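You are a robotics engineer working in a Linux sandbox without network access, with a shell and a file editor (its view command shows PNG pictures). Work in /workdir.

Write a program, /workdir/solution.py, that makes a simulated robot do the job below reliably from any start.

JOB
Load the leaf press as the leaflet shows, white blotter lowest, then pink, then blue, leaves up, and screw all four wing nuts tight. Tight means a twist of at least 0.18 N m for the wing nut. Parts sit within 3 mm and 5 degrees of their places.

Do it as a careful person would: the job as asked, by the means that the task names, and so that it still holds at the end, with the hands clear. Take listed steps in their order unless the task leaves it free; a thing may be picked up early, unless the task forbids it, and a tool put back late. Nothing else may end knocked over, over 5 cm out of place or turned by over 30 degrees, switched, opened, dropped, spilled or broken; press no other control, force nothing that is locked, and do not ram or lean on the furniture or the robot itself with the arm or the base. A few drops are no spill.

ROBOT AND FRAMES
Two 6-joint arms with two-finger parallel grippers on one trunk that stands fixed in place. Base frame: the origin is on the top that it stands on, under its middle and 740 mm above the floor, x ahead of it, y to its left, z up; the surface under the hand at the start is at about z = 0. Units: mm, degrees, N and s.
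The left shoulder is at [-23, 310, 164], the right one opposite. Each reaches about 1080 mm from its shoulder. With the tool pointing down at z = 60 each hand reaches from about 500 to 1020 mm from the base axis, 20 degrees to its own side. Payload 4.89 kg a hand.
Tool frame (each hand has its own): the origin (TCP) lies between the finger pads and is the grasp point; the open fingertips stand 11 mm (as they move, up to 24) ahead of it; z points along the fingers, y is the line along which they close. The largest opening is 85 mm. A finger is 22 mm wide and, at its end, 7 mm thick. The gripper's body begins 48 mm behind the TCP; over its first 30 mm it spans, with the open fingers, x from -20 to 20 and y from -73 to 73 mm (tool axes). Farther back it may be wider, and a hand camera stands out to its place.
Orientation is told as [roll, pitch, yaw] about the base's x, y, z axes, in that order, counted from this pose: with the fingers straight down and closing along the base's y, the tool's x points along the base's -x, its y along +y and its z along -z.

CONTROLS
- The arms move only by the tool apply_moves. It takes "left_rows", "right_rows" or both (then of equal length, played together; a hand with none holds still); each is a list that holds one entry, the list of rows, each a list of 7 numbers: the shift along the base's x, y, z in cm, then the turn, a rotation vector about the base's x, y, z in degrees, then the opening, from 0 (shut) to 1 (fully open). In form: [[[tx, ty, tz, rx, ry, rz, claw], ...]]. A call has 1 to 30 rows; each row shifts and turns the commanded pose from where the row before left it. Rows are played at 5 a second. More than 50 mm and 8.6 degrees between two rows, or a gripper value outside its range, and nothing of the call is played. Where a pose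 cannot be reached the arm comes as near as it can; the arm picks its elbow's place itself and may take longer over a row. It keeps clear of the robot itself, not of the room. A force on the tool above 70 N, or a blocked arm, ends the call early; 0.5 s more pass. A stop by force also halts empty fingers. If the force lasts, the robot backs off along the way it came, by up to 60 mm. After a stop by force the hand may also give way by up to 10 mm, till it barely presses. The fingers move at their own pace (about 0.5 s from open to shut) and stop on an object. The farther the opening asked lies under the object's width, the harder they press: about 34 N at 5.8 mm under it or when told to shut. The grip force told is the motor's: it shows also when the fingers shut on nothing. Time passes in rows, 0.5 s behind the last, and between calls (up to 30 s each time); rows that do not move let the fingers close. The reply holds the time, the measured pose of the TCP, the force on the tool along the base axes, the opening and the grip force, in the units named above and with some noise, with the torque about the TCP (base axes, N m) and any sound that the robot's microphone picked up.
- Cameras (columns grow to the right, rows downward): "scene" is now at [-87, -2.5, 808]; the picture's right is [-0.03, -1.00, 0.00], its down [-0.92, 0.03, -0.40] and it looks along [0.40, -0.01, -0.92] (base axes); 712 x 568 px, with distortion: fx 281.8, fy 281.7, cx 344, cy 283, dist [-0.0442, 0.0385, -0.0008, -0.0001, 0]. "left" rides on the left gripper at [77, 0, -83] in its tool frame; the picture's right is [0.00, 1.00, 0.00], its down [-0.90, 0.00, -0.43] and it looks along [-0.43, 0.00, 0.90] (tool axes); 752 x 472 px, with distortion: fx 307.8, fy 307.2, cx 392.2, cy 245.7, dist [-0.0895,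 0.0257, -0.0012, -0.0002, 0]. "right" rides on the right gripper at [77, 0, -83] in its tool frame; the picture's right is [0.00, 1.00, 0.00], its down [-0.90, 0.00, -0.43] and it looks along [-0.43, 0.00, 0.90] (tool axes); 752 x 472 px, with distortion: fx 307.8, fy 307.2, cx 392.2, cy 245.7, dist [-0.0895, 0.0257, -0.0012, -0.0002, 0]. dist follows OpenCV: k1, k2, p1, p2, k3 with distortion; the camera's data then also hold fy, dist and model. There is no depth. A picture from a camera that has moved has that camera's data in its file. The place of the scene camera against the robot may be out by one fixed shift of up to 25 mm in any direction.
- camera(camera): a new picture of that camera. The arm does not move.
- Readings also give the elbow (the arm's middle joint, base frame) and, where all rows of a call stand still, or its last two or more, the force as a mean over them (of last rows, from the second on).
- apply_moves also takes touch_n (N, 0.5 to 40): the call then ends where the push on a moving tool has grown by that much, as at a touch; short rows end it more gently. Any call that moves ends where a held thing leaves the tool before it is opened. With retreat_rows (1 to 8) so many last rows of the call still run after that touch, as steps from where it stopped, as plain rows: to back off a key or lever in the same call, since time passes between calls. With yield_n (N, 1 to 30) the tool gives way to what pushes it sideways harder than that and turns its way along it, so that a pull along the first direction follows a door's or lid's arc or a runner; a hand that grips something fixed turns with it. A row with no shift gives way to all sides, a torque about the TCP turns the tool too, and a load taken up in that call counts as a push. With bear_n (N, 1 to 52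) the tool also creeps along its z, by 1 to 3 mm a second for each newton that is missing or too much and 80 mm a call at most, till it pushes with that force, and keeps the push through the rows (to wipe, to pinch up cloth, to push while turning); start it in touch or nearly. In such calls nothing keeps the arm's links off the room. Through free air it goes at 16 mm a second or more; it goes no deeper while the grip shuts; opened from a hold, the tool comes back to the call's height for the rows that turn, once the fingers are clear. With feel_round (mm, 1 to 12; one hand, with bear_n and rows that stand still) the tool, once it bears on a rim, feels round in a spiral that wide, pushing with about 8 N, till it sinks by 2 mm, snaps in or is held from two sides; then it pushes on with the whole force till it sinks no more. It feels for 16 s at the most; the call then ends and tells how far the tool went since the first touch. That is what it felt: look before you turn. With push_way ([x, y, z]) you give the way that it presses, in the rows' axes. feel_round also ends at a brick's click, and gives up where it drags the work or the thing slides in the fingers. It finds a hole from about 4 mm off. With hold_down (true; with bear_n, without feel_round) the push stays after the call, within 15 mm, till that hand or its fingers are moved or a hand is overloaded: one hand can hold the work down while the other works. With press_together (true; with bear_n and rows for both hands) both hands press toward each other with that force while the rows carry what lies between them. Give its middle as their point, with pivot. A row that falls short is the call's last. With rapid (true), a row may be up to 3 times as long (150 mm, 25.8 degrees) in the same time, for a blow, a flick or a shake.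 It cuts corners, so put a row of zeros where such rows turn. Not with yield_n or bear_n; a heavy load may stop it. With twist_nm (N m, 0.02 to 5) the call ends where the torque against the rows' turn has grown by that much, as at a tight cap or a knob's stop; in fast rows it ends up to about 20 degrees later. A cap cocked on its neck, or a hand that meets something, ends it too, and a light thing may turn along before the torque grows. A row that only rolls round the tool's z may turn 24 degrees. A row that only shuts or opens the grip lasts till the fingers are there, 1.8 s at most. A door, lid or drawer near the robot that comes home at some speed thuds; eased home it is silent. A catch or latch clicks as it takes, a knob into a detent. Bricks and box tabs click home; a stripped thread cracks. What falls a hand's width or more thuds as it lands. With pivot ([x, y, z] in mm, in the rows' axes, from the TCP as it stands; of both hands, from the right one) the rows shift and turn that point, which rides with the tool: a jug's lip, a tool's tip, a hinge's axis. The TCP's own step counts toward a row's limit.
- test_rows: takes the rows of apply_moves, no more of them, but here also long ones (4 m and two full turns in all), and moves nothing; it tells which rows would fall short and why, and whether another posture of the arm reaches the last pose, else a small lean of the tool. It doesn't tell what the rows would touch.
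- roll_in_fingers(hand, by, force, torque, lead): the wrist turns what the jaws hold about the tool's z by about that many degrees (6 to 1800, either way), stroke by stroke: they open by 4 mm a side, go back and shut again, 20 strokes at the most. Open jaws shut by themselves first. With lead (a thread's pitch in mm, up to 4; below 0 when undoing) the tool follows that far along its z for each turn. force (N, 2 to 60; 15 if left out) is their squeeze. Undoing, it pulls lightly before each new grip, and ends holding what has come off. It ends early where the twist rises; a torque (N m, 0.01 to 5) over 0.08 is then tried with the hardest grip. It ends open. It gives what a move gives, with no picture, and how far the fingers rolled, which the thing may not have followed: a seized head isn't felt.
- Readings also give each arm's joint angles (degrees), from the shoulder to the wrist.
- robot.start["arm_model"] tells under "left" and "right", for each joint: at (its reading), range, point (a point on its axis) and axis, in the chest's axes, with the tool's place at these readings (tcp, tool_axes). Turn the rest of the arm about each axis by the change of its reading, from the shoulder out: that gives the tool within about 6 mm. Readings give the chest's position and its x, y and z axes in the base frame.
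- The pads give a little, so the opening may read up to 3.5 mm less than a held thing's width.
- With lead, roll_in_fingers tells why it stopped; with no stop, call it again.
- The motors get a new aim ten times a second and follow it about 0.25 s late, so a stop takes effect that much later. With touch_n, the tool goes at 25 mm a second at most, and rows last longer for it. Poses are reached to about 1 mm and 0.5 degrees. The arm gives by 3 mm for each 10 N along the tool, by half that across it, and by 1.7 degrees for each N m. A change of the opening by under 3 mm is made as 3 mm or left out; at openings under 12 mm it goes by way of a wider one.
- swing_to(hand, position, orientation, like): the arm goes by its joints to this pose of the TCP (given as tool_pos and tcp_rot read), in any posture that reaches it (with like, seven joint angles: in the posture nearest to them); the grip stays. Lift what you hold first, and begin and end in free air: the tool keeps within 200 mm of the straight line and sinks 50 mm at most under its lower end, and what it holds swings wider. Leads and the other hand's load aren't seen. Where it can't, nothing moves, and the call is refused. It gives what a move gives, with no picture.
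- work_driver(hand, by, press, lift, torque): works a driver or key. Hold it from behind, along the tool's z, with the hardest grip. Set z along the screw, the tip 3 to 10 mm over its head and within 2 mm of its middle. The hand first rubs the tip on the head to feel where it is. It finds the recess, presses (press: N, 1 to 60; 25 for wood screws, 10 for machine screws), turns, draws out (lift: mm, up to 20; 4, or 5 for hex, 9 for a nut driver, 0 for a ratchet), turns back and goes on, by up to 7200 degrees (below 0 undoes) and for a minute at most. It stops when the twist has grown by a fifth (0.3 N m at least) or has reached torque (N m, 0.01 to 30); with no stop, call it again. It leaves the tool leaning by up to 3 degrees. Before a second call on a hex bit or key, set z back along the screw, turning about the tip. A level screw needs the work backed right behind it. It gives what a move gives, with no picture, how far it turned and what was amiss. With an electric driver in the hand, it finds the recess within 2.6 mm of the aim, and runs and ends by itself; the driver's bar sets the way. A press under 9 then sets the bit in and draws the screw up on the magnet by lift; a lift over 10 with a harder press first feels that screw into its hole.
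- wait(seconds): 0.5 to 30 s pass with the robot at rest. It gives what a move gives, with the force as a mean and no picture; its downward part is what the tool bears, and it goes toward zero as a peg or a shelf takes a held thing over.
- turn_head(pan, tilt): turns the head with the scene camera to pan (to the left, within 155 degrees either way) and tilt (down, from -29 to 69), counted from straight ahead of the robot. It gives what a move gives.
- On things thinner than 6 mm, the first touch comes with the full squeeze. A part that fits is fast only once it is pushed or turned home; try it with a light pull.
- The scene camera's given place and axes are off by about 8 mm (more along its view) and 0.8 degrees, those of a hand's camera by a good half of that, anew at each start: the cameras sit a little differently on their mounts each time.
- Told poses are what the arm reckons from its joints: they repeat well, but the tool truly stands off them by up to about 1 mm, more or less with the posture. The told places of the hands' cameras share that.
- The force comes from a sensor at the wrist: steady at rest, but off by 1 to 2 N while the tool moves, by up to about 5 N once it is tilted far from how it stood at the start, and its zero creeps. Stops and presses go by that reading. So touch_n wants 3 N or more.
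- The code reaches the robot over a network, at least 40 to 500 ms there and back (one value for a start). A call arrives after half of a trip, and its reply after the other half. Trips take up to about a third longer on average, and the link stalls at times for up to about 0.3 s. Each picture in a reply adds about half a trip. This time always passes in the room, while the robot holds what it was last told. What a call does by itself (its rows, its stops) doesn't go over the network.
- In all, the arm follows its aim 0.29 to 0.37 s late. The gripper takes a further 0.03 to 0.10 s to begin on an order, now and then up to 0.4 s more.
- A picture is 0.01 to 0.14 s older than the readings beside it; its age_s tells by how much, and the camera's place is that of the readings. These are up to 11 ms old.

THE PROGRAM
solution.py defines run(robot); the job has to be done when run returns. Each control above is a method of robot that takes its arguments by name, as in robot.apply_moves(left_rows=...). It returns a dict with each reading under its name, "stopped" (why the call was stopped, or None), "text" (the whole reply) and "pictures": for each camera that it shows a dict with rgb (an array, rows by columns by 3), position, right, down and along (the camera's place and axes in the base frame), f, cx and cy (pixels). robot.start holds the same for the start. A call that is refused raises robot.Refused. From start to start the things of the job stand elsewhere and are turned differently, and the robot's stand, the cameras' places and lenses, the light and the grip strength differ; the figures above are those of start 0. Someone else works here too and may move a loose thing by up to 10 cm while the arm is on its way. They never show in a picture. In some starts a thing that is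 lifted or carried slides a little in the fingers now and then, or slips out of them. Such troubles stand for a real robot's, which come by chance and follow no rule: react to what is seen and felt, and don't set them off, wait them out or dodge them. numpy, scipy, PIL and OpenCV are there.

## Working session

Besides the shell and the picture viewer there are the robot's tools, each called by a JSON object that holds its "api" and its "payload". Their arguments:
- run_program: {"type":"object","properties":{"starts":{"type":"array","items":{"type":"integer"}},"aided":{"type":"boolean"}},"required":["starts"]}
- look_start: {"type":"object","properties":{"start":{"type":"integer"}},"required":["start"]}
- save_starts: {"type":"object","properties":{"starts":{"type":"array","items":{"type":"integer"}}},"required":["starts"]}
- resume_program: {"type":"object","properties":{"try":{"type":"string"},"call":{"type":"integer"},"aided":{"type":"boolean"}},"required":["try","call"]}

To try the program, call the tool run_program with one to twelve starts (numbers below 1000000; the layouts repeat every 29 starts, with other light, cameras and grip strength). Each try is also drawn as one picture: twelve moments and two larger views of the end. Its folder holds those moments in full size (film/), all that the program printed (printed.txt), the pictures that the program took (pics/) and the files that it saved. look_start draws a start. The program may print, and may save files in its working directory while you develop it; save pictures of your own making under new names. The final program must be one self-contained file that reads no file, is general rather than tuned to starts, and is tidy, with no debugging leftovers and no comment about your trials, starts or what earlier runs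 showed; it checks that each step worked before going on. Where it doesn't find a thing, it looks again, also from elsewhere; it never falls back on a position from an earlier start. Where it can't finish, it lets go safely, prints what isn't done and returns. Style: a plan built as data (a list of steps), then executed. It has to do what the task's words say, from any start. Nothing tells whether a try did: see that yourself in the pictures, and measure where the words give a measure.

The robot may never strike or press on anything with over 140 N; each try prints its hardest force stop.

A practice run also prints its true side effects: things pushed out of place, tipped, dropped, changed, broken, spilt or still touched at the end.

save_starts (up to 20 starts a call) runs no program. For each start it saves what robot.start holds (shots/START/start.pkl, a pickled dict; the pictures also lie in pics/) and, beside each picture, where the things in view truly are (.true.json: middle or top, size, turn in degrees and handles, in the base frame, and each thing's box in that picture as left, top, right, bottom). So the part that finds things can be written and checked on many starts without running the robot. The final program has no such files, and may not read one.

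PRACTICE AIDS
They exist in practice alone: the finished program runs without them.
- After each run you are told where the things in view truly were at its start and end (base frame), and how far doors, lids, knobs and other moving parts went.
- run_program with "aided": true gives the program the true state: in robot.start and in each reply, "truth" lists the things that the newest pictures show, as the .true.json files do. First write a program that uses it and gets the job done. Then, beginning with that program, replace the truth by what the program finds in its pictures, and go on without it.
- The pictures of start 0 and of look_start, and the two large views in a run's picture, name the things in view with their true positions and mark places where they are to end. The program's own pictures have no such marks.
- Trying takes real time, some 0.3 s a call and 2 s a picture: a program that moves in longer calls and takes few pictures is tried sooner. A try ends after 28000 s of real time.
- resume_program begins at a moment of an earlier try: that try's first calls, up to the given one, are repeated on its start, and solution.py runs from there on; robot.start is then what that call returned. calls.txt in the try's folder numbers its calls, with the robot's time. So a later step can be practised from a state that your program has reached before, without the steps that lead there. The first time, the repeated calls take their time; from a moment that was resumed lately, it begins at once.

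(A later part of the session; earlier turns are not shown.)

```bash
cd /workdir; cat src/55_planner* 
```

```text
# ------------------------------------------------------------------------ choosing the grasps

LEANS = (0, 10, -10, 18, -18, 25, -25, 32, -32, 40, -40, 50, -50, 58, -58)
RELEASE_OPENING = 8.0   # by which the fingers open to let go
CLEAR_OF_WINGS = 43.0   # the opening with which the fingers pass round a nut


@dataclass
class Hold:
    """One hand's way of taking a part from where it lies."""
    arm: Arm
    grip: Grip
    spin: float
    lean: float
    tool: np.ndarray = None     # the tool's pose in the part's frame, as it takes the part
    carrying: np.ndarray = None     # and once the fingers have closed
    width: float = 0.0
    grounded: bool = False      # the fingertips have to go right down to the floor
    cost: float = 0.0
    room: float = None          # what the arm's lack of room adds to the cost, once that is known

    @property
    def opening(self):
        return self.width + self.grip.spare


@dataclass
class Move:
    """Taking a part to a seat in the press or, on its way there, to a clear spot."""
    hold: Hold
    target: np.ndarray          # the part's pose; a seat's is in the press's frame
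    stops: int                  # how often it is yet to be set down on the table, this time included


def centred(pose, grip):
    """A part's pose in the tool once the fingers have closed on it: in their middle, and square to them."""
    axis, point = pose[:3, :3] @ grip.axis, apply(pose, grip.point)
    if grip.level and not grip.axis[2]:
        axis = pose[:3, 2]
        aligned = axis if grip.slants[0] else unit(axis * (1, 0, 1))
    else:
        aligned = unit(axis * (0, 1, 0))
    spin = unit(np.cross(axis, aligned)) * np.degrees(np.arccos(min(axis @ aligned, 1)))
    return shift(*point * (1, 0, 1)) @ turn(spin) @ shift(*-point) @ pose


def leaning_cost(pose):
    lean = 180 - tilt_of(pose)
    return np.inf if lean > 63 else 0.4 * lean + lean ** 2 / 100


class Planner:
    def __init__(self, rig, bench):
        self.rig, self.bench = rig, bench
        self.refused = []       # tool poses that an arm turned out not to manage
        self.chance = np.random.default_rng(0)

    def room_cost(self, arm, poses, opening, boxes, guard=GUARD):
        """How awkward it is to lower a hand to each of these poses; infinite if it cannot be done."""
        if any(other is arm and max(np.divide(gap(pose, poses[0]), (25, 14))) < 1 for other, pose in self.refused):
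            return np.inf
        joints = []
        for pose in poses:
            for raised in (pose, shift(z=25) @ pose, shift(z=25) @ self.rig.lifted(arm, pose, opening)):
                joints.append(arm.solve(raised))
                if joints[-1] is None:
                    return np.inf
        joints = np.array(joints)
        if np.abs(np.diff(joints[:, 5])).max() > 180:
            return np.inf
        own, free, radii = arm.clearance(joints, opening, None, boxes, guard=guard)
        spare = (free - 0.15 * (radii - 3.8)).min(0)
        if own.min() < 0 or spare.min() < -0.1:
            return np.inf
        own = min(own.min(), self.rig.best_parking(arm, joints, opening, guard)[1])
        if own < 0:
            return np.inf
        return (2 * max(0, 50 - guard - own) + 0.4 * max(0, 10 - spare[radii > 7].min()) ** 2
                + max(0, 35 - joints[:, 2].min()) + max(0, np.abs(joints[:, 5]).max() - 150))

    def shaped(self, part, hold, boxes, lenience=0.0):
        """The hold worked out for where the part lies, or None if the fingers cannot get at it so."""
        grip, point = hold.grip, apply(part.pose, hold.grip.point)
        if part.kind.round or hold.spin == 0:
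            closing = (part.pose @ turn(Z * hold.spin))[:3, :3] @ grip.axis
        else:
            closing = -part.pose[:3, :3] @ grip.axis
        slant, width = abs(closing[2]), grip.width
        if not grip.slants[0] <= slant <= grip.slants[1] or grip.axis[2] and point[2] < part.middle()[2] - 3:
            return None
        if grip.level:
            closing = unit(closing * (1, 1, 0))
            point = point - slant * width / 2 * Z * (not part.kind.round and not grip.axis[2])
            width = width * np.sqrt(1 - slant ** 2) + part.kind.size[2] * slant if grip.slants[0] else width
        down = unit(closing[2] * closing - Z)
        pose = np.eye(4)
        pose[:3, :3] = np.stack([np.cross(closing, down), closing, down], 1) @ turn(Y * hold.lean)[:3, :3]
        sine, cosine = abs(np.sin(np.radians(hold.lean))), np.cos(np.radians(hold.lean))
        tips = np.concatenate([fingertips(width + more) for more in np.linspace(0, grip.spare, 3)])
        dip = grip.dip
        for _ in range(3):
            inset = np.clip(0.55 * dip / sine, 0, FINGER_WIDTH / 2) if sine else FINGER_WIDTH / 2
            inset = 0.6 if grip.corners and dip < 4 else inset
            depth = (dip - inset * sine) / cosine
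            on_pad = np.sign(pose[2, 0]) * (inset - FINGER_WIDTH / 2) * X + (tip_reach(width) - depth) * Z
            pose[:3, 3] = point - pose[:3, :3] @ on_pad
            points = apply(pose, tips)
            too_low = (self.bench.floor(points, boxes) + 0.5 - points[:, 2]).max()
            if too_low < 0.05:
                break
            dip -= too_low
        if too_low > 0.3 or depth < grip.least - lenience or grip.corners and dip < 4 and not 12 < abs(hold.lean) < 45:
            return None
        cost = (grip.cost + 8 * (grip.dip - dip) + leaning_cost(pose) + abs(hold.lean) * part.kind.size[0] / 80
                + 60 * slant + 12 * (hold.arm.parking is not None))
        return replace(hold, tool=inverse(part.pose) @ pose, carrying=inverse(centred(inverse(pose) @ part.pose, grip)),
                       width=width, cost=cost, room=None, grounded=dip < 3)

    def holds(self, part, boxes, leans=LEANS):
        """Every way in which fingers can take a part."""
        spins = np.arange(0, 360, 30) + self.chance.uniform(0, 30) * part.strayed if part.kind.round else (0, 180)
        found = [self.shaped(part, Hold(*choice), boxes)
                 for choice in itertools.product(self.rig.arms, part.kind.grips, spins, leans)]
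        return list(filter(None, found))

    def room_to_take(self, part, hold, boxes):
        if hold.room is None:
            hold.room = self.room_cost(hold.arm, [part.pose @ hold.tool], hold.opening, boxes)
        return hold.room

    def release(self, width, pose, boxes):
        """How far over its place a part has to be let go, so that the fingertips stay clear."""
        points = apply(pose, np.concatenate([fingertips(width), fingertips(width + RELEASE_OPENING)]))
        return max(0.0, (self.bench.floor(points, boxes) + 0.3 - points[:, 2]).max())

    def placing_cost(self, kind, hold, target, stops, boxes):
        pose = target @ hold.carrying
        drop = self.release(hold.width, pose, boxes)
        if drop > max(kind.drop, 3.5 * bool(stops)) or kind is NUT and not stops and tilt_of(pose) < 164:
            return np.inf
        return 3 * drop + self.room_cost(hold.arm, [shift(z=drop) @ pose], hold.width + RELEASE_OPENING, boxes, SAFE_GUARD)

    def best_move(self, part, holds, targets, stops, boxes):
        """The cheapest pair of a hold and a target; the targets differ only in their yaw."""
        best, least = None, np.inf
        frame = np.eye(4) if stops else self.bench.press.pose
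        holds = [hold for hold in holds if stops or not hold.grip.rough]
        costs = [hold.cost + leaning_cost(targets[0] @ hold.carrying) for hold in holds]
        for fixed, hold in sorted(zip(costs, holds), key=lambda entry: entry[0]):
            for target in targets:
                if fixed >= least - 5 or fixed + self.room_to_take(part, hold, boxes) >= least - 5:
                    break
                cost = fixed + hold.room + self.placing_cost(part.kind, hold, frame @ target, stops, boxes)
                if cost < least:
                    best, least = Move(hold, target, stops), cost
        return best

    def next_move(self, part, seats, most=2, holds=None, boxes=None):
        """The move to one of the seats or else the first move of a way there, with at most so many stops."""
        kind = part.kind
        boxes = boxes or self.bench.boxes(part)
        holds = holds or self.holds(part, boxes, LEANS[:1] if kind is NUT and not most else LEANS)
        holds = [hold for hold in holds if part.strayed or not hold.grip.rough]
        move = self.best_move(part, holds, seats, 0, boxes)
        if move or not most:
            return move
        near = (part.middle() + self.bench.press.middle()) / 2
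        spots = self.bench.clear_spots(kind, near, part)
        for stops in range(1, most + 1):
            for attitude, spot in itertools.product(kind.stagings(part.pose)[:stops], spots):
                targets = [pose @ attitude for pose in spot]
                for _ in range(3):
                    move = targets and self.best_move(part, holds, targets, stops, boxes)
                    if not move:
                        break
                    if self.next_move(Part(kind, kind.settled(move.target)), seats, stops - 1, boxes=boxes):
                        return move
                    targets = [target for target in targets if gap(target, move.target)[1] > 45]
        return None

    def clear_ways(self, part, boxes):
        """Level shifts along which a part can slide freely, with its pose after each; the most room at the end first."""
        bench, points = self.bench, apply(part.pose, part.kind.bearings())
        limits = np.maximum(bench.floor(points, boxes), points[:, 2].min()) + 2
        lying = flat(*part.pose[:3, 3], yaw_of(part.pose)) if part.kind.large else part.pose
        upright = [(shift(z=-middle[2, 3]) @ middle, size) for middle, size in boxes]
        found = []
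        for heading, whim in zip(circle(10.0, 0, 16), self.chance.normal(0, 4, 16)):
            for way in itertools.takewhile(lambda way: np.all(bench.floor(points + way, boxes) < limits),
                                           np.outer(range(1, 13), heading)):
                ends = apply(shift(*way) @ lying, part.kind.bearings())
                floor = bench.floor(ends, boxes)
                room = min(box_distance(ends * (1, 1, 0), upright).min(), 40) - 2 * np.ptp(floor)
                if np.linalg.norm(way) > 25 and 60 < ends[:, 0].min() and ends[:, 0].max() < LEAFLET_FOOT - 30:
                    pose = shift(*way[:2], (floor - ends[:, 2]).max()) @ lying
                    found.append((room - 0.1 * np.linalg.norm(way) + whim, way, pose))
        return [entry[1:] for entry in sorted(found, key=lambda entry: -entry[0])]

    def drag(self, part, seats):
        """For a part that no fingers get round: a hand, its pose on the part, and the shift that frees the part."""
        boxes = self.bench.boxes(part)
        if part.kind.large:
            tops = apply(part.pose, np.outer((0, 0.25, -0.25), X) * part.kind.size + part.kind.size[2] * Z)
        else:
            tops = [np.append(part.middle()[:2], apply(part.pose, part.kind.points())[:, 2].max())]
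        starts = [(arm, shift(*top) @ pointing(yaw_of(part.pose) + yaw, lean) @ shift(z=-tip_reach(0)), abs(lean) + 20 * rank)
                  for (rank, top), arm, yaw, lean in itertools.product(
                      enumerate(tops), self.rig.arms, range(0, 360, 90), (0, 15, -15))]
        costs = [more + self.room_cost(arm, [shift(z=4) @ pose], 0, boxes) for arm, pose, more in starts]
        starts = [starts[index][:2] for index in np.argsort(costs)[:8] if costs[index] < np.inf]
        fallback = None
        for way, end in self.clear_ways(part, boxes)[:30:3] if starts else []:
            drags = ((arm, pose, way) for arm, pose in starts if self.room_cost(
                arm, [shift(z=4) @ step for step in straight(pose, shift(*way) @ pose, 20)], 0, boxes) < np.inf)
            drag = next(drags, None)
            if drag and self.next_move(Part(part.kind, end), seats, 1, boxes=boxes):
                return drag
            fallback = fallback or drag
        return fallback

    def stroke(self, nut, most):
        """The hand, its pose over the flats of the wings, and the angle for the next stroke at a nut on its stud."""
        x, y, z = nut.pose[:3, 3]
        height = max(z + BOSS_TOP, STUD_TOP) + 2 + tip_reach(WING_THICKNESS)
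        starts = [self.bench.press.pose @ shift(x, y, height) @ pointing(yaw_of(nut.pose) + more) for more in (90, 270)]
        boxes = self.bench.boxes(nut)
        arms = sorted(self.rig.arms, key=lambda arm: arm.parking is not None)
        for guard, angle, arm in itertools.product((SAFE_GUARD, GUARD), (most, most * 2 / 3, most / 3), arms):
            costs = [self.room_cost(arm, [start, *rolled(start, angle, 30)], CLEAR_OF_WINGS, boxes, guard)
                     for start in starts]
            if min(costs) < np.inf:
                return arm, starts[np.argmin(costs)], angle
        self.refused.clear()
        raise Trouble("no hand has room to turn the wing nut")
```

```bash
cd /workdir; cat src/60_looking* src/80_plan*
```

```text
# ----------------------------------------------------------------------------------- looking

CAMERA_PLACE = np.array([77.0, 0.0, -83.0])
SIGHT_LINE = unit(np.array([-0.33, 0.0, 0.94]))     # passes the picture's middle on the side away from the fingers
SWEEPS = (([(130, 110), (350, 40), (340, 320), (330, 620), (170, 640)], 320),
          ([(80, 250), (230, 130), (420, 170), (260, 300), (420, 440), (230, 480), (380, 720), (100, 620)], 250),
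          ([(120, 60), (300, 60), (180, 260), (440, 320), (260, 520), (400, 600), (160, 740)], 280))
FALSE_LEVELS = (-10.0, 10.0)    # where the table may seem to be to a camera whose true place is not yet known
SURE = 0.7              # the trust in a fit from which on it is taken for the part


def viewpoints(rig, arm, target, distance, sway, leans=(20, 5, 35, -12)):
    """Tool poses, the handiest first, from which a hand's camera has a free view of a point that is so far aside."""
    other = rig.other(arm).capsules(rig.other(arm).joints)
    screens = [np.concatenate([a, b]) for a, b in zip(other, map(np.array, zip(*MAST)))]
    found = []
    for (rank, lean), yaw in itertools.product(enumerate(leans), range(0, 360, 20)):
        pose = pointing(yaw, lean)
        pose[:3, 3] = target - pose[:3, :3] @ (CAMERA_PLACE + distance * SIGHT_LINE + sway * Y)
        pose = rig.lifted(arm, pose, FULL_OPENING)
        joints = arm.solve(pose)
        if joints is None or arm.clearance(joints, FULL_OPENING, other)[0][0] < 25:
            continue
        ray = np.linspace(target, apply(pose, CAMERA_PLACE), 12)
        if (segment_distance(ray, *screens[:2]) - screens[2]).min() > -5:
            found.append((60 * rank + np.abs(joints - arm.joints) @ (1, 1, 1, 1, 1, 0.5), pose))
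    return [pose for _, pose in sorted(found, key=lambda entry: entry[0])]


def face_up(kind, pose):
    """A large part's pose, turned over about its length if it points down; the two look alike."""
    return pose @ kind.middle @ turn(X * 180) @ inverse(kind.middle) if kind.large and pose[2, 2] < 0 else pose


class Scout:
    """Finds and measures things with the hands' cameras."""

    def __init__(self, rig, bench):
        self.rig, self.bench = rig, bench
        self.sweeps = itertools.cycle(SWEEPS)

    def snap(self, arm):
        return Picture(self.rig.robot.camera(camera=arm.name)["pictures"][arm.name], arm)

    def views(self, arm, target, distance, count=1, sway=0.0):
        """Pictures of a point from up to so many sides, which differ as much as they can."""
        other = self.rig.other(arm)
        if arm.held or np.linalg.norm(target - arm.root) > 1100:
            return
        self.rig.park(other, other.parking or PARK_PANS[0])
        poses, taken = viewpoints(self.rig, arm, target, distance, sway), []
        for _ in range(min(count + 4, len(poses))):
            pose = max(poses, key=lambda pose: min([gap(pose, earlier)[1] for earlier in taken], default=0))
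            poses = [other for other in poses if other is not pose]
            with suppress(OutOfReach):
                self.rig.travel(arm, pose, FULL_OPENING)
                taken.append(pose)
                yield self.snap(arm)
            if len(taken) == count:
                return

    def aside(self, arm, pose, part, opening, offsets):
        """A picture of a part from one side of a pose, taken at travelling height; None if there is no room."""
        across = unit(pose[:3, 1] * (1, 1, 0))
        other = self.rig.other(arm)
        self.rig.make_room(arm, pose, opening)
        places = []
        for (back, side), sign in itertools.product(offsets, (1, -1)):
            place = shift(*(back * np.cross(across, Z) + sign * side * across)) @ pose
            place = self.rig.lifted(arm, place, opening, arm.load())
            points, joints = apply(inverse(place), part.outline()), arm.solve(place)
            if (joints is not None and unit((points.mean(0) - CAMERA_PLACE) * (1, 0, 1)) @ SIGHT_LINE > 0.88
                    and blocked(CAMERA_PLACE, points, finger_boxes(opening)).mean() < (0.5 if part.kind.large else 0.1)):
                room = arm.clearance(joints, opening, other.capsules(other.joints), load=arm.load())[0][0]
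                detour = gap(arm.pose, place)[0] / 80 if arm.held else 0
                places += [(len(places) // 2 - min(room, 55) / 15 + detour, place)] if room > 5 else []
        for _, place in sorted(places, key=lambda entry: entry[0]):
            with suppress(OutOfReach):
                self.rig.cross(arm, place, opening, 2)
                return self.snap(arm)
        return None

    # -- the table as a whole

    def sweep(self, targets, distance):
        """Pictures of the whole table; each hand takes its own half."""
        pictures = []
        for arm in sorted(self.rig.arms, key=lambda arm: arm.parking is not None):
            side = np.sign(arm.root[1])
            taken = [picture for x, y in targets for picture in self.views(arm, np.array([x, side * y, 10.0]), distance)]
            if arm.grey is None and taken:
                arm.grey = np.median([picture.grey for picture in taken[:3]], 0)
            for picture in taken:
                picture.grey = picture.table_colour()
            pictures += taken
        return pictures

    def take_stock(self, pictures, wanted):
        """Enter the parts as they are laid out, the large ones first."""
        bench = self.bench
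        for kind in sorted(wanted, key=lambda kind: -np.prod(kind.size)):
            found = [entry for picture in pictures for entry in self.candidates(picture, kind, picture.aim(), 280, False)]
            for trust, pose, result in apart(kind, found)[:wanted[kind]]:
                hover = bench.hover(Part(kind, pose))
                part = Part(kind, result.sightings[0].picture.raised(pose, -hover * (abs(hover) < 8)))
                log('candidate', kind.name, round(trust, 2), desc(kind, part.pose)) if trust < .8 else 0
                if trust > 0.45:
                    bench.loose.append(part)
                    bench.stands += part.stands()

    def candidates(self, picture, kind, place, reach, strayed):
        """Parts of a kind (trust, pose, fit) that a picture shows near a place and that are not yet known."""
        found = detect(picture, kind, place, reach, self.bench.levels(place, reach) if strayed else ())
        return [entry for entry in found if self.bench.admits(Part(kind, entry[1], strayed=strayed))]

    def looks_round(self, place):
        """Pictures of the table round a place, from ever more sides."""
        arms = sorted(self.rig.arms, key=lambda arm: np.linalg.norm(arm.pose[:3, 3] - place))
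        for (distance, count), arm in itertools.product(((270, 3), (215, 3)), arms):
            for picture in self.views(arm, place, distance, count):
                self.bench.chart(picture)
                yield picture

    def agreed(self, kind, place, pictures, guesses):
        """The stray part near a place, at one of the guessed poses or askew, on which two pictures agree."""
        bench = self.bench
        if kind.large:
            known = [other.outline() for other in bench.loose + bench.stack() if other.kind.colour is kind.colour]
            guesses = itertools.chain(guesses, spot_askew(pictures, kind, place, known))
        best, most = None, 0.6
        for guess in guesses:
            result = self.refit(Part(kind, guess), pictures)
            part = Part(kind, face_up(kind, result.pose), strayed=True)
            if result.trust() > most and bench.admits(part):
                best, most = part, result.trust()
            if most > 0.92:
                break
        log('candidate', kind.name, round(most, 2), best and desc(kind, best.pose))
        return best

    def search_round(self, kind, place, most=None):
        """Look round a place, at most so often, for a part that has strayed; tells whether it was found."""
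        seen = []
        for picture in itertools.islice(self.looks_round(place), most):
            guesses = []
            for _, pose, _ in self.candidates(picture, kind, place, 170, True):
                guesses += [pose] if all(max(gap(pose, other)) > 5 for other in guesses) else []
            for earlier, more in seen[:-3:-1]:
                if part := self.agreed(kind, place, [picture, earlier], guesses[:12] + more[:12]):
                    self.bench.loose.append(part)
                    return True
            seen.append((picture, guesses))
        return False

    def search(self, kind, place):
        """Look for a part of a kind that is missing: round a place, if one is given, then everywhere."""
        if place is None or not self.search_round(kind, place):
            found = [entry for picture in self.sweep(*next(self.sweeps))
                     for entry in self.candidates(picture, kind, picture.aim(), 280, True)]
            any(self.search_round(kind, Part(kind, pose).middle(), 3) for _, pose, _ in apart(kind, found)[:3])

    def find_press(self, pictures):
        found = apart(BASE, [entry for picture in pictures
                             for entry in detect(picture, BASE, picture.aim(), 280, FALSE_LEVELS)])
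        if not found or found[0][0] < 0.5:
            raise Trouble("the press base was not found")
        self.bench.press = Part(BASE, found[0][1])

    def find_press_again(self):
        """Look for the press, with what is built on it, round the place where it was."""
        press, before = self.bench.press, self.bench.press.pose
        for picture in self.looks_round(press.middle()):
            for _, pose in spot(picture, BASE, press.middle(), 200, 0, before[2, 3])[:3]:
                press.pose = nearest_half_turn(pose, before)
                if self.measure_press([picture]):
                    return
                press.pose = before
        raise Trouble("the press was not found again")

    # -- the cameras' true places

    def sight_press(self, arm):
        """Sightings of the bare press base from several sides."""
        sightings = []
        for picture in itertools.chain(*(self.views(arm, self.bench.press.middle(), 215, 3, sway) for sway in (90, -90))):
            found = detect(picture, BASE, self.bench.press.middle(), 150, FALSE_LEVELS)
            if found and found[0][0] > SURE:
                sightings.append(sight(picture, BASE, nearest_half_turn(found[0][1], self.bench.press.pose), 2))
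        if len(sightings) < 4:
            raise Trouble(f"the {arm.name} camera did not see enough of the press base")
        return sightings

    def calibrate(self, arm, sightings, height, doubt):
        """Solve for the camera's true place and for the press, whose top is at about that height."""
        x, y, _ = self.bench.press.pose[:3, 3]
        level = flat(x, y, height - BASE_TOP, yaw_of(self.bench.press.pose))

        def misses(step):
            return np.concatenate([s.misses(level @ nudge(step[6:]), s.picture.told @ nudge(step[:6]))
                                   for s in sightings])
        step = np.zeros(12)
        for scale in (60, 10, 2, 0.7):
            step = robust_solve(misses, step, (6, 6, 8, 1, 1, 1, 50, 50, doubt, 0.1, 0.1, 20), scale)
        if np.mean(np.abs(misses(step)) < 0.9) < 0.8:
            raise Trouble(f"the {arm.name} camera's views of the press base do not agree")
        arm.eye = nudge(step[:6])
        self.bench.press.pose = level @ nudge(step[6:])

    # -- single things

    def measure_press(self, pictures, load=None):
        """Refresh the press's pose; tells whether the pictures show it where it was."""
        boxes = [part.box(1.5) for part in self.bench.stack()]
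        pictures = [picture.behind(boxes + ([load.moved(picture.tool).box(2.5)] if load else []))
                    for picture in pictures]
        result = fit(pictures, BASE, self.bench.press.pose, (3, 3, 0.7, 0.1, 0.1, 2))
        log('press', desc(BASE, result.pose), 'q %.2f s %.2f c %.2f' % (result.quality, result.shown, result.colour))
        if result.trust(0.15) > SURE:
            x, y, z = result.pose[:3, 3]
            self.bench.press.pose = flat(x, y, z, yaw_of(result.pose))
        return result.trust(0.15) > SURE

    def refit(self, part, pictures):
        """The best fit of a loose part at about its known pose; if the pictures allow it, at rest on its support."""
        kind, first = part.kind, pictures[0]

        def attempt(pose, doubt):
            wobble = max(kind.wobble, min(tilt_of(pose), 20) / 2 * kind.large)
            spread = 3, 3, doubt, wobble, wobble, 4
            return fit(pictures, kind.look(pose), pose, spread, reaches=(10, 6, 4, 2.5, 2))
        heights, leeway = ((0,), 8) if len(pictures) == 1 else ((0, 5, -5), 2.5)
        free = max((attempt(first.raised(pose, height), 3) for pose in kind.variants(part.pose) for height in heights),
                   key=Fit.trust)
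        hover = self.bench.hover(Part(kind, free.pose))
        resting = attempt(first.raised(free.pose, -hover), 0.3)
        log('  refit', 'free %.2f hover %.1f rest %.2f' % (free.trust(), hover, resting.trust()))
        return resting if abs(hover) < leeway and resting.trust() > free.trust() - 0.12 else free

    def measure_nut(self, nut, picture, weight):
        """Refresh the turn and, with that weight, the height of a nut on its stud; tells whether it is there."""
        press = self.bench.press.pose
        best = max((fit([picture], NUT, press @ shift(z=higher) @ nut.pose @ turn(Z * yaw), (0.4, 0.4, 2, 1, 1, 8),
                        reaches=(8, 5, 3, 2)) for yaw in range(0, 180, 20) for higher in (0, 3)), key=Fit.trust)
        pose = inverse(press) @ best.pose
        log('nut', nut.pose[2, 3].round(1), pose[:3, 3], 'yaw %.0f tilt %.0f t %.2f' % (wrap(yaw_of(pose) - yaw_of(nut.pose), 180), tilt_of(pose), best.trust()))
        if best.trust() > 0.5:
            nut.pose = flat(*nut.pose[:2, 3], nut.pose[2, 3] + weight * (pose[2, 3] - nut.pose[2, 3]), yaw_of(pose))
        return best.trust() > 0.5

    def measure_held(self, arm, picture, refine=True):
        """Refresh the pose of what the hand holds; tells whether it has slid or turned in the fingers.

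        The camera lies in the plane in which a part can slide, so it tells little about the way along its view.
        """
        part = arm.held
        pose, closing = picture.tool @ part.pose, picture.tool[:3, 1]
        axes = flat(0, 0, 0, np.degrees(np.arctan2(-closing[0], closing[1])))

        def attempt(spread, slide=0, tip=0):
            guess = [*axes[:3, :3].T @ picture.tool[:3, 2] * slide, 0, tip, 0]
            return fit([picture], part.kind, pose, (*spread, 6 if part.kind is NUT else 1), axes, (7, 4, 2.5, 2), guess)

        def merit(result):
            return result.quality * min(1, result.shown / 0.25) - 0.004 * np.abs(result.step[:5]).sum()
        sway = 0.2 if part.kind is WASHER else 1.5
        lean = abs(axes[:3, 0] @ picture.tool[:3, 2])
        steady = attempt((1.5, 1, 0.4, 0.4, sway))
        slid = max((attempt((0.7 + 8 * lean, 1, 8, 0.4, sway), slide) for slide in (0, 5, -5, 10)), key=merit)
        moved = (np.linalg.norm(slid.step[:3]) > 2 and merit(slid) > merit(steady) + (0.1 if abs(steady.step[0]) < 1.6 else -0.1))
        best = slid if moved else steady
        if merit(best) < 0.6:
            turned = max((attempt((3, 1, 5, 0.4, 20), *guess) for guess in itertools.product(
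                (0, 4, -3), (4, -4, 9, -9, 16, -16, 25, -25))), key=merit)
            best, moved = (turned, True) if merit(turned) > merit(best) + 0.25 else (best, moved)
        log('held', 'MOVED' * int(moved), steady.step, '%.2f' % merit(steady), slid.step, '%.2f' % merit(slid), *([best.step, merit(best)] if best is not slid and best is not steady else []))
        if merit(best) > 0.45 and (moved or refine):
            part.pose = inverse(picture.tool) @ best.pose
        return moved and merit(best) > 0.45

# -------------------------------------------------------------------------------------- plan

@dataclass(frozen=True)
class Step:
    """One thing to do: a skill and, for a part, its kind and its seat in the press's frame."""
    skill: callable
    kind: Kind = None
    place: tuple = (0.0, 0.0)
    height: float = 0.0
    yaw: float = 0.0

    def __str__(self):
        verb = self.skill.__name__.replace("_", " ")
        return verb if self.kind is None else f"{verb}: {self.kind.name} at {self.place}, {self.height} mm up"

    def __call__(self, worker):
        self.skill(worker, *([self] if self.kind else []))

    def seats(self):
        turns = range(0, 360, 30) if self.kind.round or self.kind is NUT else (0, 180)
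        return [flat(*self.place, self.height, self.yaw + more) for more in turns]

    def is_built(self, bench):
        return any(part.kind is self.kind and np.allclose(part.pose[:2, 3], self.place)
                   and part.pose[2, 3] > self.height - (99 if self.kind is NUT else 1) for part in bench.built)


PLAN = [
    Step(Worker.find_press),
    Step(Worker.calibrate_cameras),
    Step(Worker.find_parts),
    *(Step(Worker.place, STOP, hole, 3) for hole in STOP_HOLES),
    Step(Worker.place, WHITE_BLOTTER, height=14),
    Step(Worker.place, CARD, height=17),
    Step(Worker.place, PINK_BLOTTER, height=21),
    Step(Worker.place, CARD, height=24),
    Step(Worker.place, BLUE_BLOTTER, height=28),
    Step(Worker.place, CARD, height=31),
    Step(Worker.place, PLATE, height=35),
    *(Step(Worker.place, BATTEN, (x, 0.0), 44, yaw=90) for x in (50.0, -50.0)),
    *(Step(Worker.place, WASHER, stud, 56) for stud in STUDS),
    *(Step(Worker.run_down, NUT, stud, 63) for stud in STUDS),
    *(Step(Worker.tighten, NUT, stud, 63) for stud in STUDS),
]


def run(robot):
    wanted = Counter(step.kind for step in PLAN if step.kind and step.skill is not Worker.tighten)
    worker = Worker(robot, wanted)
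    left = list(itertools.dropwhile(worker.persist, PLAN))
    worker.persist(Worker.recover)
    worker.persist(Worker.withdraw)
    print("Not done:", *left, sep="\n  ") if left else print("The press is loaded and its wing nuts are tight.")
```

```bash
cd /workdir; cat src/70_skills*
```

```text
# ------------------------------------------------------------------------------------ skills

ATTEMPTS = 24           # at one step of the plan
TOUCH, DRAG_PUSH = 3.5, 9.0     # N
GIVE = 0.35             # mm by which the arm gives way to each N that it bears down with
SEARCH = [(0, 0), (0, 0), *circle(1.0, 0, 6)[[0, 3, 1, 4, 2, 5], :2], *circle(1.9, 0, 6)[[0, 3, 1, 4, 2, 5], 1::-1]]
NUT_SEAT = 58.0         # the height of the washers' tops


@dataclass(frozen=True)
class Turning:
    """How a nut is turned.  The push keeps the light press from spinning on the table."""
    push: float             # N
    twist: float            # N m; the stroke ends at this
    pace: float             # degrees in a row
    angle: float            # of a stroke


RUNNING, TIGHTENING = Turning(10.0, 0.14, 15.0, 180.0), Turning(28.0, 0.42, 3.0, 84.0)


class Worker:
    """Carries out the steps of the plan."""

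    def __init__(self, robot, wanted):
        self.rig, self.bench = Rig(robot), Bench()
        self.planner, self.scout = Planner(self.rig, self.bench), Scout(self.rig, self.bench)
        self.wanted = wanted        # how many parts there are of each kind
        self.overview = []          # pictures of the whole table

    def lower(self, arm, height, step, touch):
        """Lower the tool to a height in short rows, unless it meets something; tells how much is left."""
        goal = shift(z=height - arm.pose[2, 3]) @ arm.pose
        stopped = self.rig.play(arm, straight(arm.pose, goal, step), rest=1, touch_n=touch)
        if stopped: log('touch', (arm.pose[:3, 3] - goal[:3, 3]).round(2), arm.force)
        if not stopped and gap(arm.pose, goal)[0] > 2.5:
            why_short(self.rig, arm, goal)
            raise OutOfReach(f"the {arm.name} hand fell short")
        return arm.pose[2, 3] - height

    def rise(self, arm, height, step=5.0):
        self.rig.follow(arm, straight(arm.pose, shift(z=height) @ arm.pose, step), rest=0)

    def grip(self, arm, opening):
        self.rig.play(arm, [], opening, rest=1)

    @contextmanager
    def trying(self, arm, pose):
        """If what is done meanwhile fails, the planner is to keep the hand from that pose."""
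        try:
            yield
        except Trouble:
            if not arm.has_lost():
                self.planner.refused.append((arm, pose))
            raise

    # -- getting to know the table

    def find_press(self):
        self.overview = self.scout.sweep(*next(self.scout.sweeps))
        self.scout.find_press(self.overview)

    def calibrate_cameras(self):
        """Find where each hand's camera truly sits, from views of the press base and from its height as felt."""
        bench, scout = self.bench, self.scout
        for arm in sorted(self.rig.arms, key=lambda arm: arm.parking is not None):
            if not arm.calibrated:
                sightings = scout.sight_press(arm)
                scout.calibrate(arm, sightings, BASE_TOP, 1.0)
                height = self.feel_press(arm)
                scout.calibrate(arm, sightings, *((BASE_TOP, 0.5) if height is None else (height, 0.02)))
                arm.calibrated = True
                log('eye', arm.name, *[v.round(2) for v in between(np.eye(4), arm.eye)], desc(BASE, bench.press.pose))

    def find_parts(self):
        for picture in self.overview:
            self.bench.chart(picture)
        self.scout.take_stock(self.overview, self.wanted)
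        log('found', {kind.name: self.bench.count(kind) - n for kind, n in self.wanted.items() if self.bench.count(kind) != n})

    def feel_press(self, arm):
        """The height of the press base's top as the fingertips feel it, or None if the hand has no room there."""
        opening, boxes = 12.0, self.bench.boxes()
        poses = [self.bench.press.pose @ shift(x, y, BASE_TOP + 3 + tip_reach(opening)) @ pointing(yaw)
                 for x, y in ((0, 0), (0, 34), (0, -34), (84, 26), (84, -26), (-84, 26), (-84, -26)) for yaw in (0, 180)]
        costs = [self.planner.room_cost(arm, [shift(z=2) @ pose], opening, boxes, SAFE_GUARD) for pose in poses]
        if min(costs) == np.inf:
            return None
        pose = poses[np.argmin(np.ceil(np.divide(costs, 10)))]
        with self.trying(arm, pose):
            self.rig.travel(arm, shift(z=12) @ pose, opening)
        if self.lower(arm, pose[2, 3], 5, 4) > 1.5 or self.lower(arm, pose[2, 3] - 8, 0.6, 4) < 1.5:
            raise Trouble("the press base is not at the height that the pictures show")
        height = arm.pose[2, 3] - tip_reach(arm.opening)
        log('felt', height, arm.force, arm.opening)
        self.rise(arm, 10)
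        return height

    # -- taking a part

    def choose(self, step, parts):
        """The first of these parts that a hand can take, and its next move; or None."""
        for _ in range(1 + bool(self.planner.refused)):
            for part in parts:
                while move := self.planner.next_move(part, step.seats()):
                    log('move', desc(part.kind, part.pose), move.hold.arm.name, move.hold.lean, move.hold.grounded, move.stops, part.kind.grips.index(move.hold.grip))
                    if self.gets_to(move.hold.arm, part.pose @ move.hold.tool, move.hold.opening):
                        return part, move
                    log('vetoed')
            self.planner.refused.clear()
        return None

    def drag_free(self, step, parts):
        """Set the shut fingers on one of the parts, and drag it into the open; tells whether that could be tried."""
        rig = self.rig
        for part in [part for part in parts if part.strayed or not part.stands()]:
            while drag := self.planner.drag(part, step.seats()):
                arm, pose, way = drag
                log('DRAG', desc(part.kind, part.pose), arm.name, way)
                if self.gets_to(arm, shift(z=20) @ pose, 0):
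                    self.bench.lose(part)
                    rig.travel(arm, shift(z=20) @ pose, 0)
                    self.lower(arm, pose[2, 3] - 8, 2, TOUCH)
                    rig.play(arm, [arm.pose] * 3 + straight(arm.pose, shift(*way) @ arm.pose, 6), bear_n=DRAG_PUSH)
                    self.rise(arm, 20)
                    return True
        return False

    def next_to_take(self, step):
        """A part for the step and its next move, or None if one had to be dragged free.  Strays go first."""
        parts = self.bench.at_hand(step.kind)
        for group in ([part for part in parts if part.strayed], [part for part in parts if not part.strayed]):
            choice = self.choose(step, group) if group else None
            if choice or self.drag_free(step, group):
                return choice
        for part in parts:
            self.bench.lose(part)
        raise Trouble(f"no {step.kind.name} was found that a hand can take")

    def gets_to(self, arm, pose, opening):
        """Make room for a hand, and ask the robot whether it can get to a pose."""
        with suppress(OutOfReach), self.trying(arm, pose):
            self.rig.make_room(arm, pose, opening)
            self.rig.way(arm, pose, opening)
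            return True
        return False

    def measured(self, part, hold, pictures):
        """Measure the part in the pictures; gives the hold for where it really lies, if there is one."""
        result = self.scout.refit(part, pictures)
        log('seen', len(pictures), desc(part.kind, result.pose), 'q %.2f s %.2f c %.2f' % (result.quality, result.shown, result.colour))
        if result.trust(0.5) < 0.55:
            self.bench.lose(part)
            raise Trouble(f"the {part.kind.name} is not where it was")
        part.pose = result.pose
        return self.planner.shaped(part, hold, self.bench.boxes(part), lenience=1.0)

    def approach(self, part, move, seats):
        """Bring the open hand over a part, looking at it on the way and from there; gives the move as it then is."""
        hold, arm, scout = move.hold, move.hold.arm, self.scout
        opening, pose = hold.opening, part.pose @ hold.tool
        picture = (scout.aside(arm, pose, part, opening, ((60, 60), (0, 70)))
                   or next(scout.views(arm, part.middle(), 200), None))
        if picture is None:
            raise OutOfReach(f"the {arm.name} camera has no view of the {part.kind.name}")
        if better := self.measured(part, hold, [picture]):
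            pose = part.pose @ better.tool
        tips = apply(pose, fingertips(opening))[:, 2].min()
        self.rig.travel(arm, shift(z=max(part.outline()[:, 2].max() + 12, 30) - tips) @ pose, opening)
        hold = self.measured(part, hold, [picture, scout.snap(arm)])
        return hold and self.planner.next_move(part, seats, move.stops, [hold])

    def pick(self, part, hold):
        arm, width, pose = hold.arm, hold.width, part.pose @ hold.tool
        self.rig.settle(arm, shift(z=arm.pose[2, 3] - pose[2, 3]) @ pose)
        if self.lower(arm, pose[2, 3] + 2 * hold.grounded, 4, 5) > 2:
            raise Trouble(f"the fingers met something beside the {part.kind.name}")
        if hold.grounded:
            self.rig.play(arm, straight(arm.pose, shift(z=pose[2, 3] - 1.7 - arm.pose[2, 3]) @ arm.pose, 1), touch_n=20)
        self.grip(arm, width - part.kind.pinch)
        log('gripped', arm.opening, arm.squeeze, arm.force, (arm.pose[:3, 3] - pose[:3, 3]).round(2), hold.grounded)
        if arm.squeeze < 8 or not 1.2 < arm.opening < (hold.opening - 4 if hold.grip.rough else width + 1.5):
            self.grip(arm, hold.opening)
            raise Trouble(f"the fingers did not close on the {part.kind.name}")
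        arm.held = Part(part.kind, centred(inverse(arm.pose) @ part.pose, hold.grip), min(arm.opening, width), arm.pose)
        self.bench.loose.remove(part)
        self.rise(arm, 16, 4)

    # -- putting it down

    def let_go(self, arm):
        part, arm.held = arm.held, None
        self.grip(arm, part.width + RELEASE_OPENING)
        closing = arm.pose[:3, 1]
        away = unit(Z - closing[2] * closing) * (12 + 50 * abs(closing[2]))     # a finger may be under the part
        self.rig.follow(arm, straight(arm.pose, shift(*away) @ arm.pose, 4), rest=0)

    def release_pose(self, arm, target):
        """Where the hand can let go of what it holds, as that sits in it now, to leave it at a target."""
        part, boxes = arm.held, self.bench.boxes()
        pose = target @ inverse(part.pose)
        drop = self.planner.release(part.width, pose, boxes)
        if drop > 10 or self.planner.room_cost(arm, [shift(z=drop + 2) @ pose], part.width + 2, boxes) == np.inf:
            raise OutOfReach(f"the {part.kind.name} cannot be put there as it sits in the hand")
        return shift(z=drop or -1.5) @ pose

    def set_down(self, arm, target):
        rig, part = self.rig, arm.held
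        rig.travel(arm, shift(z=16) @ self.release_pose(arm, target))
        self.scout.measure_held(arm, self.scout.snap(arm))
        pose = self.release_pose(arm, target)
        rig.settle(arm, shift(z=16) @ pose)
        height = pose[2, 3]
        if self.lower(arm, height, 1.2, 4) > 4:
            self.lower(arm, height, 0.8, 6)
        self.bench.loose.append(Part(part.kind, part.kind.settled(target), strayed=True))
        self.let_go(arm)

    def line_up(self, arm, seat, offset):
        """Bring the held part over its seat, a little above its first rim; gives the tool's pose at the seat."""
        rig, bench, scout, part = self.rig, self.bench, self.scout, arm.held

        def goal():
            return shift(*offset) @ bench.press.pose @ seat @ inverse(part.pose)

        def look():
            side = 108 if part.kind.size[1] > 40 else 60
            return scout.aside(arm, goal(), bench.press, arm.asked, ((0, side), (40, side), (-30, side)))
        picture = look()
        if picture is not None and not scout.measure_press([picture], part):
            scout.find_press_again()
            picture = look()
        if picture is None:
            raise OutOfReach(f"the {arm.name} camera has no view of the press")
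        scout.measure_held(arm, picture)
        self.release_pose(arm, bench.press.pose @ seat)
        over = shift(z=part.kind.rims[0] + 9 - seat[2, 3])
        rig.travel(arm, over @ goal())
        second = scout.snap(arm)
        scout.measure_held(arm, second, refine=part.kind is NUT)
        scout.measure_press([picture, second], part)
        self.release_pose(arm, bench.press.pose @ seat)
        rig.settle(arm, over @ goal())
        if part.kind.size[0] < 20:
            rig.trim(arm, goal(), part.pose[:3, 3])
        log('lined', *between(over @ goal() @ part.pose, arm.pose @ part.pose))
        return goal()

    def sink(self, arm, seat, pose):
        """Lower the held part past its rims, slowly there, and to its seat; tells whether it got there."""
        part, level = arm.held, pose[2, 3] - seat[2, 3]
        drop = self.planner.release(part.width, pose, self.bench.boxes())
        for rim in [rim for rim in part.kind.rims if rim > seat[2, 3] + drop + 3]:
            if self.lower(arm, level + rim + 4, 3, TOUCH) > 1.6 or self.lower(arm, level + rim - 3.5, 0.6, TOUCH) > 1.6:
                break
            if part.kind is not STOP and self.scout.measure_held(arm, self.scout.snap(arm), refine=False):
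                return False
        else:
            self.lower(arm, pose[2, 3] + (drop or -3), 1.2, TOUCH)
        left = arm.pose[2, 3] - pose[2, 3] - drop
        log('sunk', '%.1f drop %.1f' % (left, drop))
        if part.kind is STOP and left > part.kind.slack:       # it stands on the base, which tells how it sits in the hand
            part.pose = inverse(arm.pose) @ shift(z=level + BASE_TOP - arm.pose[2, 3]) @ arm.pose @ part.pose
        return left <= part.kind.slack

    def insert(self, arm, seat):
        kind = arm.held.kind
        for offset in SEARCH:
            pose = self.line_up(arm, seat, offset)
            if self.sink(arm, seat, pose):
                self.let_go(arm)
                self.rise(arm, 40, 20)
                return
            self.rise(arm, pose[2, 3] + kind.rims[0] + 6 - seat[2, 3] - arm.pose[2, 3])
        raise Trouble(f"the {kind.name} does not go in")

    def inspect(self, arm, kind, seat):
        """Look whether a part that was let go sits in its seat; if it does not seem to, look where else it is."""
        bench, part = self.bench, Part(kind, self.bench.press.pose @ seat)
        result = fit([self.scout.snap(arm)], kind.look(seat), part.pose, (2, 2, 3, 2, 2, 2))
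        log('placed', desc(kind, inverse(bench.press.pose) @ result.pose), 'q %.2f s %.2f c %.2f' % (result.quality, result.shown, result.colour))
        if result.trust() < 0.55 or not sits(kind, result.pose, part.pose):
            if self.scout.search_round(kind, part.middle()):
                return
        bench.built.append(Part(kind, seat))

    def adopt(self, step):
        """Count a loose part that has come to lie in the step's seat as built in."""
        bench = self.bench
        for part, seat in itertools.product(bench.of_kind(step.kind), step.seats()):
            if sits(step.kind, part.pose, bench.press.pose @ seat):
                bench.loose.remove(part)
                bench.built.append(Part(step.kind, seat))
                log('adopted')
                return

    def place(self, step):
        """Bring a part of the step's kind into its seat, by way of the table where one grasp cannot do it."""
        bench, kind = self.bench, step.kind
        for _ in range(8):
            if not step.is_built(bench) and (kind in bench.missed or not bench.of_kind(kind)):
                self.scout.search(kind, bench.missed.pop(kind, None))
            if not step.is_built(bench):
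                self.adopt(step)
            if step.is_built(bench):
                return
            if not (choice := self.next_to_take(step)):
                continue
            part, move = choice
            arm = move.hold.arm
            with self.trying(arm, part.pose @ move.hold.tool):
                move = self.approach(part, move, step.seats())
                if not move:
                    log('reconsider')
                    continue
                self.pick(part, move.hold)
            with self.trying(arm, (np.eye(4) if move.stops else bench.press.pose) @ move.target @ move.hold.carrying):
                (self.set_down if move.stops else self.insert)(arm, move.target)
            if not move.stops:
                self.inspect(arm, kind, move.target)
        raise Trouble(f"the {kind.name} does not stay in its seat")

    # -- the nuts

    def look_at_nut(self, arm, nut):
        """Measure the press and a nut on it; a nut that is gone from its stud is struck off."""
        bench, scout = self.bench, self.scout
        picture = scout.snap(arm)
        if not scout.measure_press([picture]):
            scout.find_press_again()
        elif scout.measure_nut(nut, picture, 0.5):
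            return
        views = scout.views(arm, apply(bench.press.pose, nut.middle()), 170, 3)
        if not any(scout.measure_nut(nut, view, 0.1) for view in views):
            bench.built.remove(nut)
            bench.lose(nut.moved(bench.press.pose))
            raise Trouble("the wing nut is not on its stud")

    def go_to_nut(self, nut, angle, higher=0.0):
        """Bring an open hand round the wings of a nut; gives the hand, its pose and the angle that it can turn."""
        arm, pose, angle = self.planner.stroke(nut, angle)
        if max(np.divide(gap(arm.pose, pose), (22, 20))) > 1 or abs(arm.asked - CLEAR_OF_WINGS) > 1:
            with self.trying(arm, pose):
                self.rig.travel(arm, shift(z=higher) @ pose, CLEAR_OF_WINGS)
        return arm, pose, angle

    def stroke(self, nut, turning, look):
        """Pinch a nut's wings and turn it, bearing down; tells how far it went before it resisted, or None."""
        rig = self.rig
        if look:
            self.look_at_nut(self.go_to_nut(nut, turning.angle, 16)[0], nut)
        arm, pose, angle = self.go_to_nut(nut, turning.angle)
        rig.settle(arm, pose)
        self.grip(arm, 0)
        if abs(arm.opening - WING_THICKNESS) > 1.8:
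            self.grip(arm, CLEAR_OF_WINGS)
            raise Trouble("the fingers did not find the wings of the nut")
        rig.play(arm, [], rest=2, bear_n=turning.push)
        before = arm.joints[5]
        stopped = rig.play(arm, rolled(arm.pose, angle, turning.pace), rest=1, bear_n=turning.push, twist_nm=turning.twist)
        turned = abs(arm.joints[5] - before)
        log('stroke', '%.0f/%.0f' % (turned, angle), 'tip %.1f' % (arm.pose[2, 3] - tip_reach(arm.opening) - self.bench.press.pose[2, 3]), arm.opening, arm.force, arm.torque[2], bool(stopped), self.rig.reply.get('sound') or '')
        nut.pose = shift(z=-PITCH * turned / 360) @ nut.pose @ turn(-Z * turned)
        if arm.force[2] > 2:
            rig.play(arm, [shift(z=GIVE * arm.force[2]) @ arm.pose])
        self.grip(arm, CLEAR_OF_WINGS)
        if stopped and "torque" in stopped:
            return turned
        if turned > 170:
            rig.follow(arm, rolled(arm.pose, -turned))
        return None

    def run_down(self, step):
        """Put a nut on its stud and turn it until it meets the washer."""
        self.place(step)
        nut = self.bench.built_at(NUT, step.place)
        resisted = None
        for count in range(30):
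            resisted = self.stroke(nut, RUNNING, look=count % 4 == 0 or resisted is not None)
            if resisted is not None and nut.pose[2, 3] < NUT_SEAT + 1.5:
                return
        raise Trouble("the wing nut does not run down")

    def tighten(self, step):
        """Turn a nut that has been run down until a fresh stroke hardly moves it."""
        nut = self.bench.built_at(NUT, step.place)
        if nut is None:
            self.run_down(step)
            nut = self.bench.built_at(NUT, step.place)
        for _ in range(8):
            resisted = self.stroke(nut, TIGHTENING, look=True)
            if resisted is not None and resisted < 30:
                return
        raise Trouble("the wing nut does not come tight")

    # -- when something has gone wrong

    def put_aside(self, arm):
        """Set what the hand holds down again, on the bare table or where it came from, leaning as it was taken."""
        bench, part = self.bench, arm.held.moved(arm.held.origin)
        points, middle = part.outline(), part.middle()
        back = shift(z=(bench.floor(points, bench.boxes()) - points[:, 2]).max()) @ part.pose
        level = inverse(flat(*middle[:2], points[:, 2].min(), yaw_of(part.pose))) @ part.pose
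        targets = [pose @ level for spot in bench.clear_spots(part.kind, middle)
                   for pose in sorted(spot, key=lambda pose: gap(pose @ level, part.pose)[1])]
        for target in [back, *targets] if part.kind.large else [*targets, back]:
            with suppress(OutOfReach):
                return self.set_down(arm, target)
        self.rig.travel(arm, shift(z=20) @ arm.held.origin)
        self.lower(arm, arm.held.origin[2, 3], 1.2, TOUCH)
        bench.lose(part)
        self.let_go(arm)

    def recover(self):
        """Get the hands empty and clear of the table."""
        for arm in self.rig.arms:
            if arm.has_lost():
                self.bench.lose(arm.held.moved(arm.pose))
                arm.held = None
            self.rig.lift(arm)
            if arm.held:
                self.put_aside(arm)

    def withdraw(self):
        for arm in self.rig.arms:
            self.rig.park(arm, arm.parking or PARK_PANS[0])

    def persist(self, action):
        """Do something, and after a mishap try it again; tells whether it was done."""
        for attempt in range(ATTEMPTS):
            try:
                if attempt:
                    self.recover()
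                action(self)
                return True
            except (Trouble, self.rig.robot.Refused) as trouble:
                print(f"Trying again: {trouble}")
                log('TROUBLE', trouble)
        return False


def sits(kind, pose, seat):
    """Whether a part that is seen in a pose is in its seat."""
    off = inverse(seat) @ pose
    return (np.hypot(*(off @ kind.middle)[:2, 3]) < 3 and abs(off[2, 3]) < 4 and tilt_of(off) < (4 if kind.large else 9)
            and (kind.round or abs(yaw_of(off)) < (16 if kind is NUT else 4)))
```

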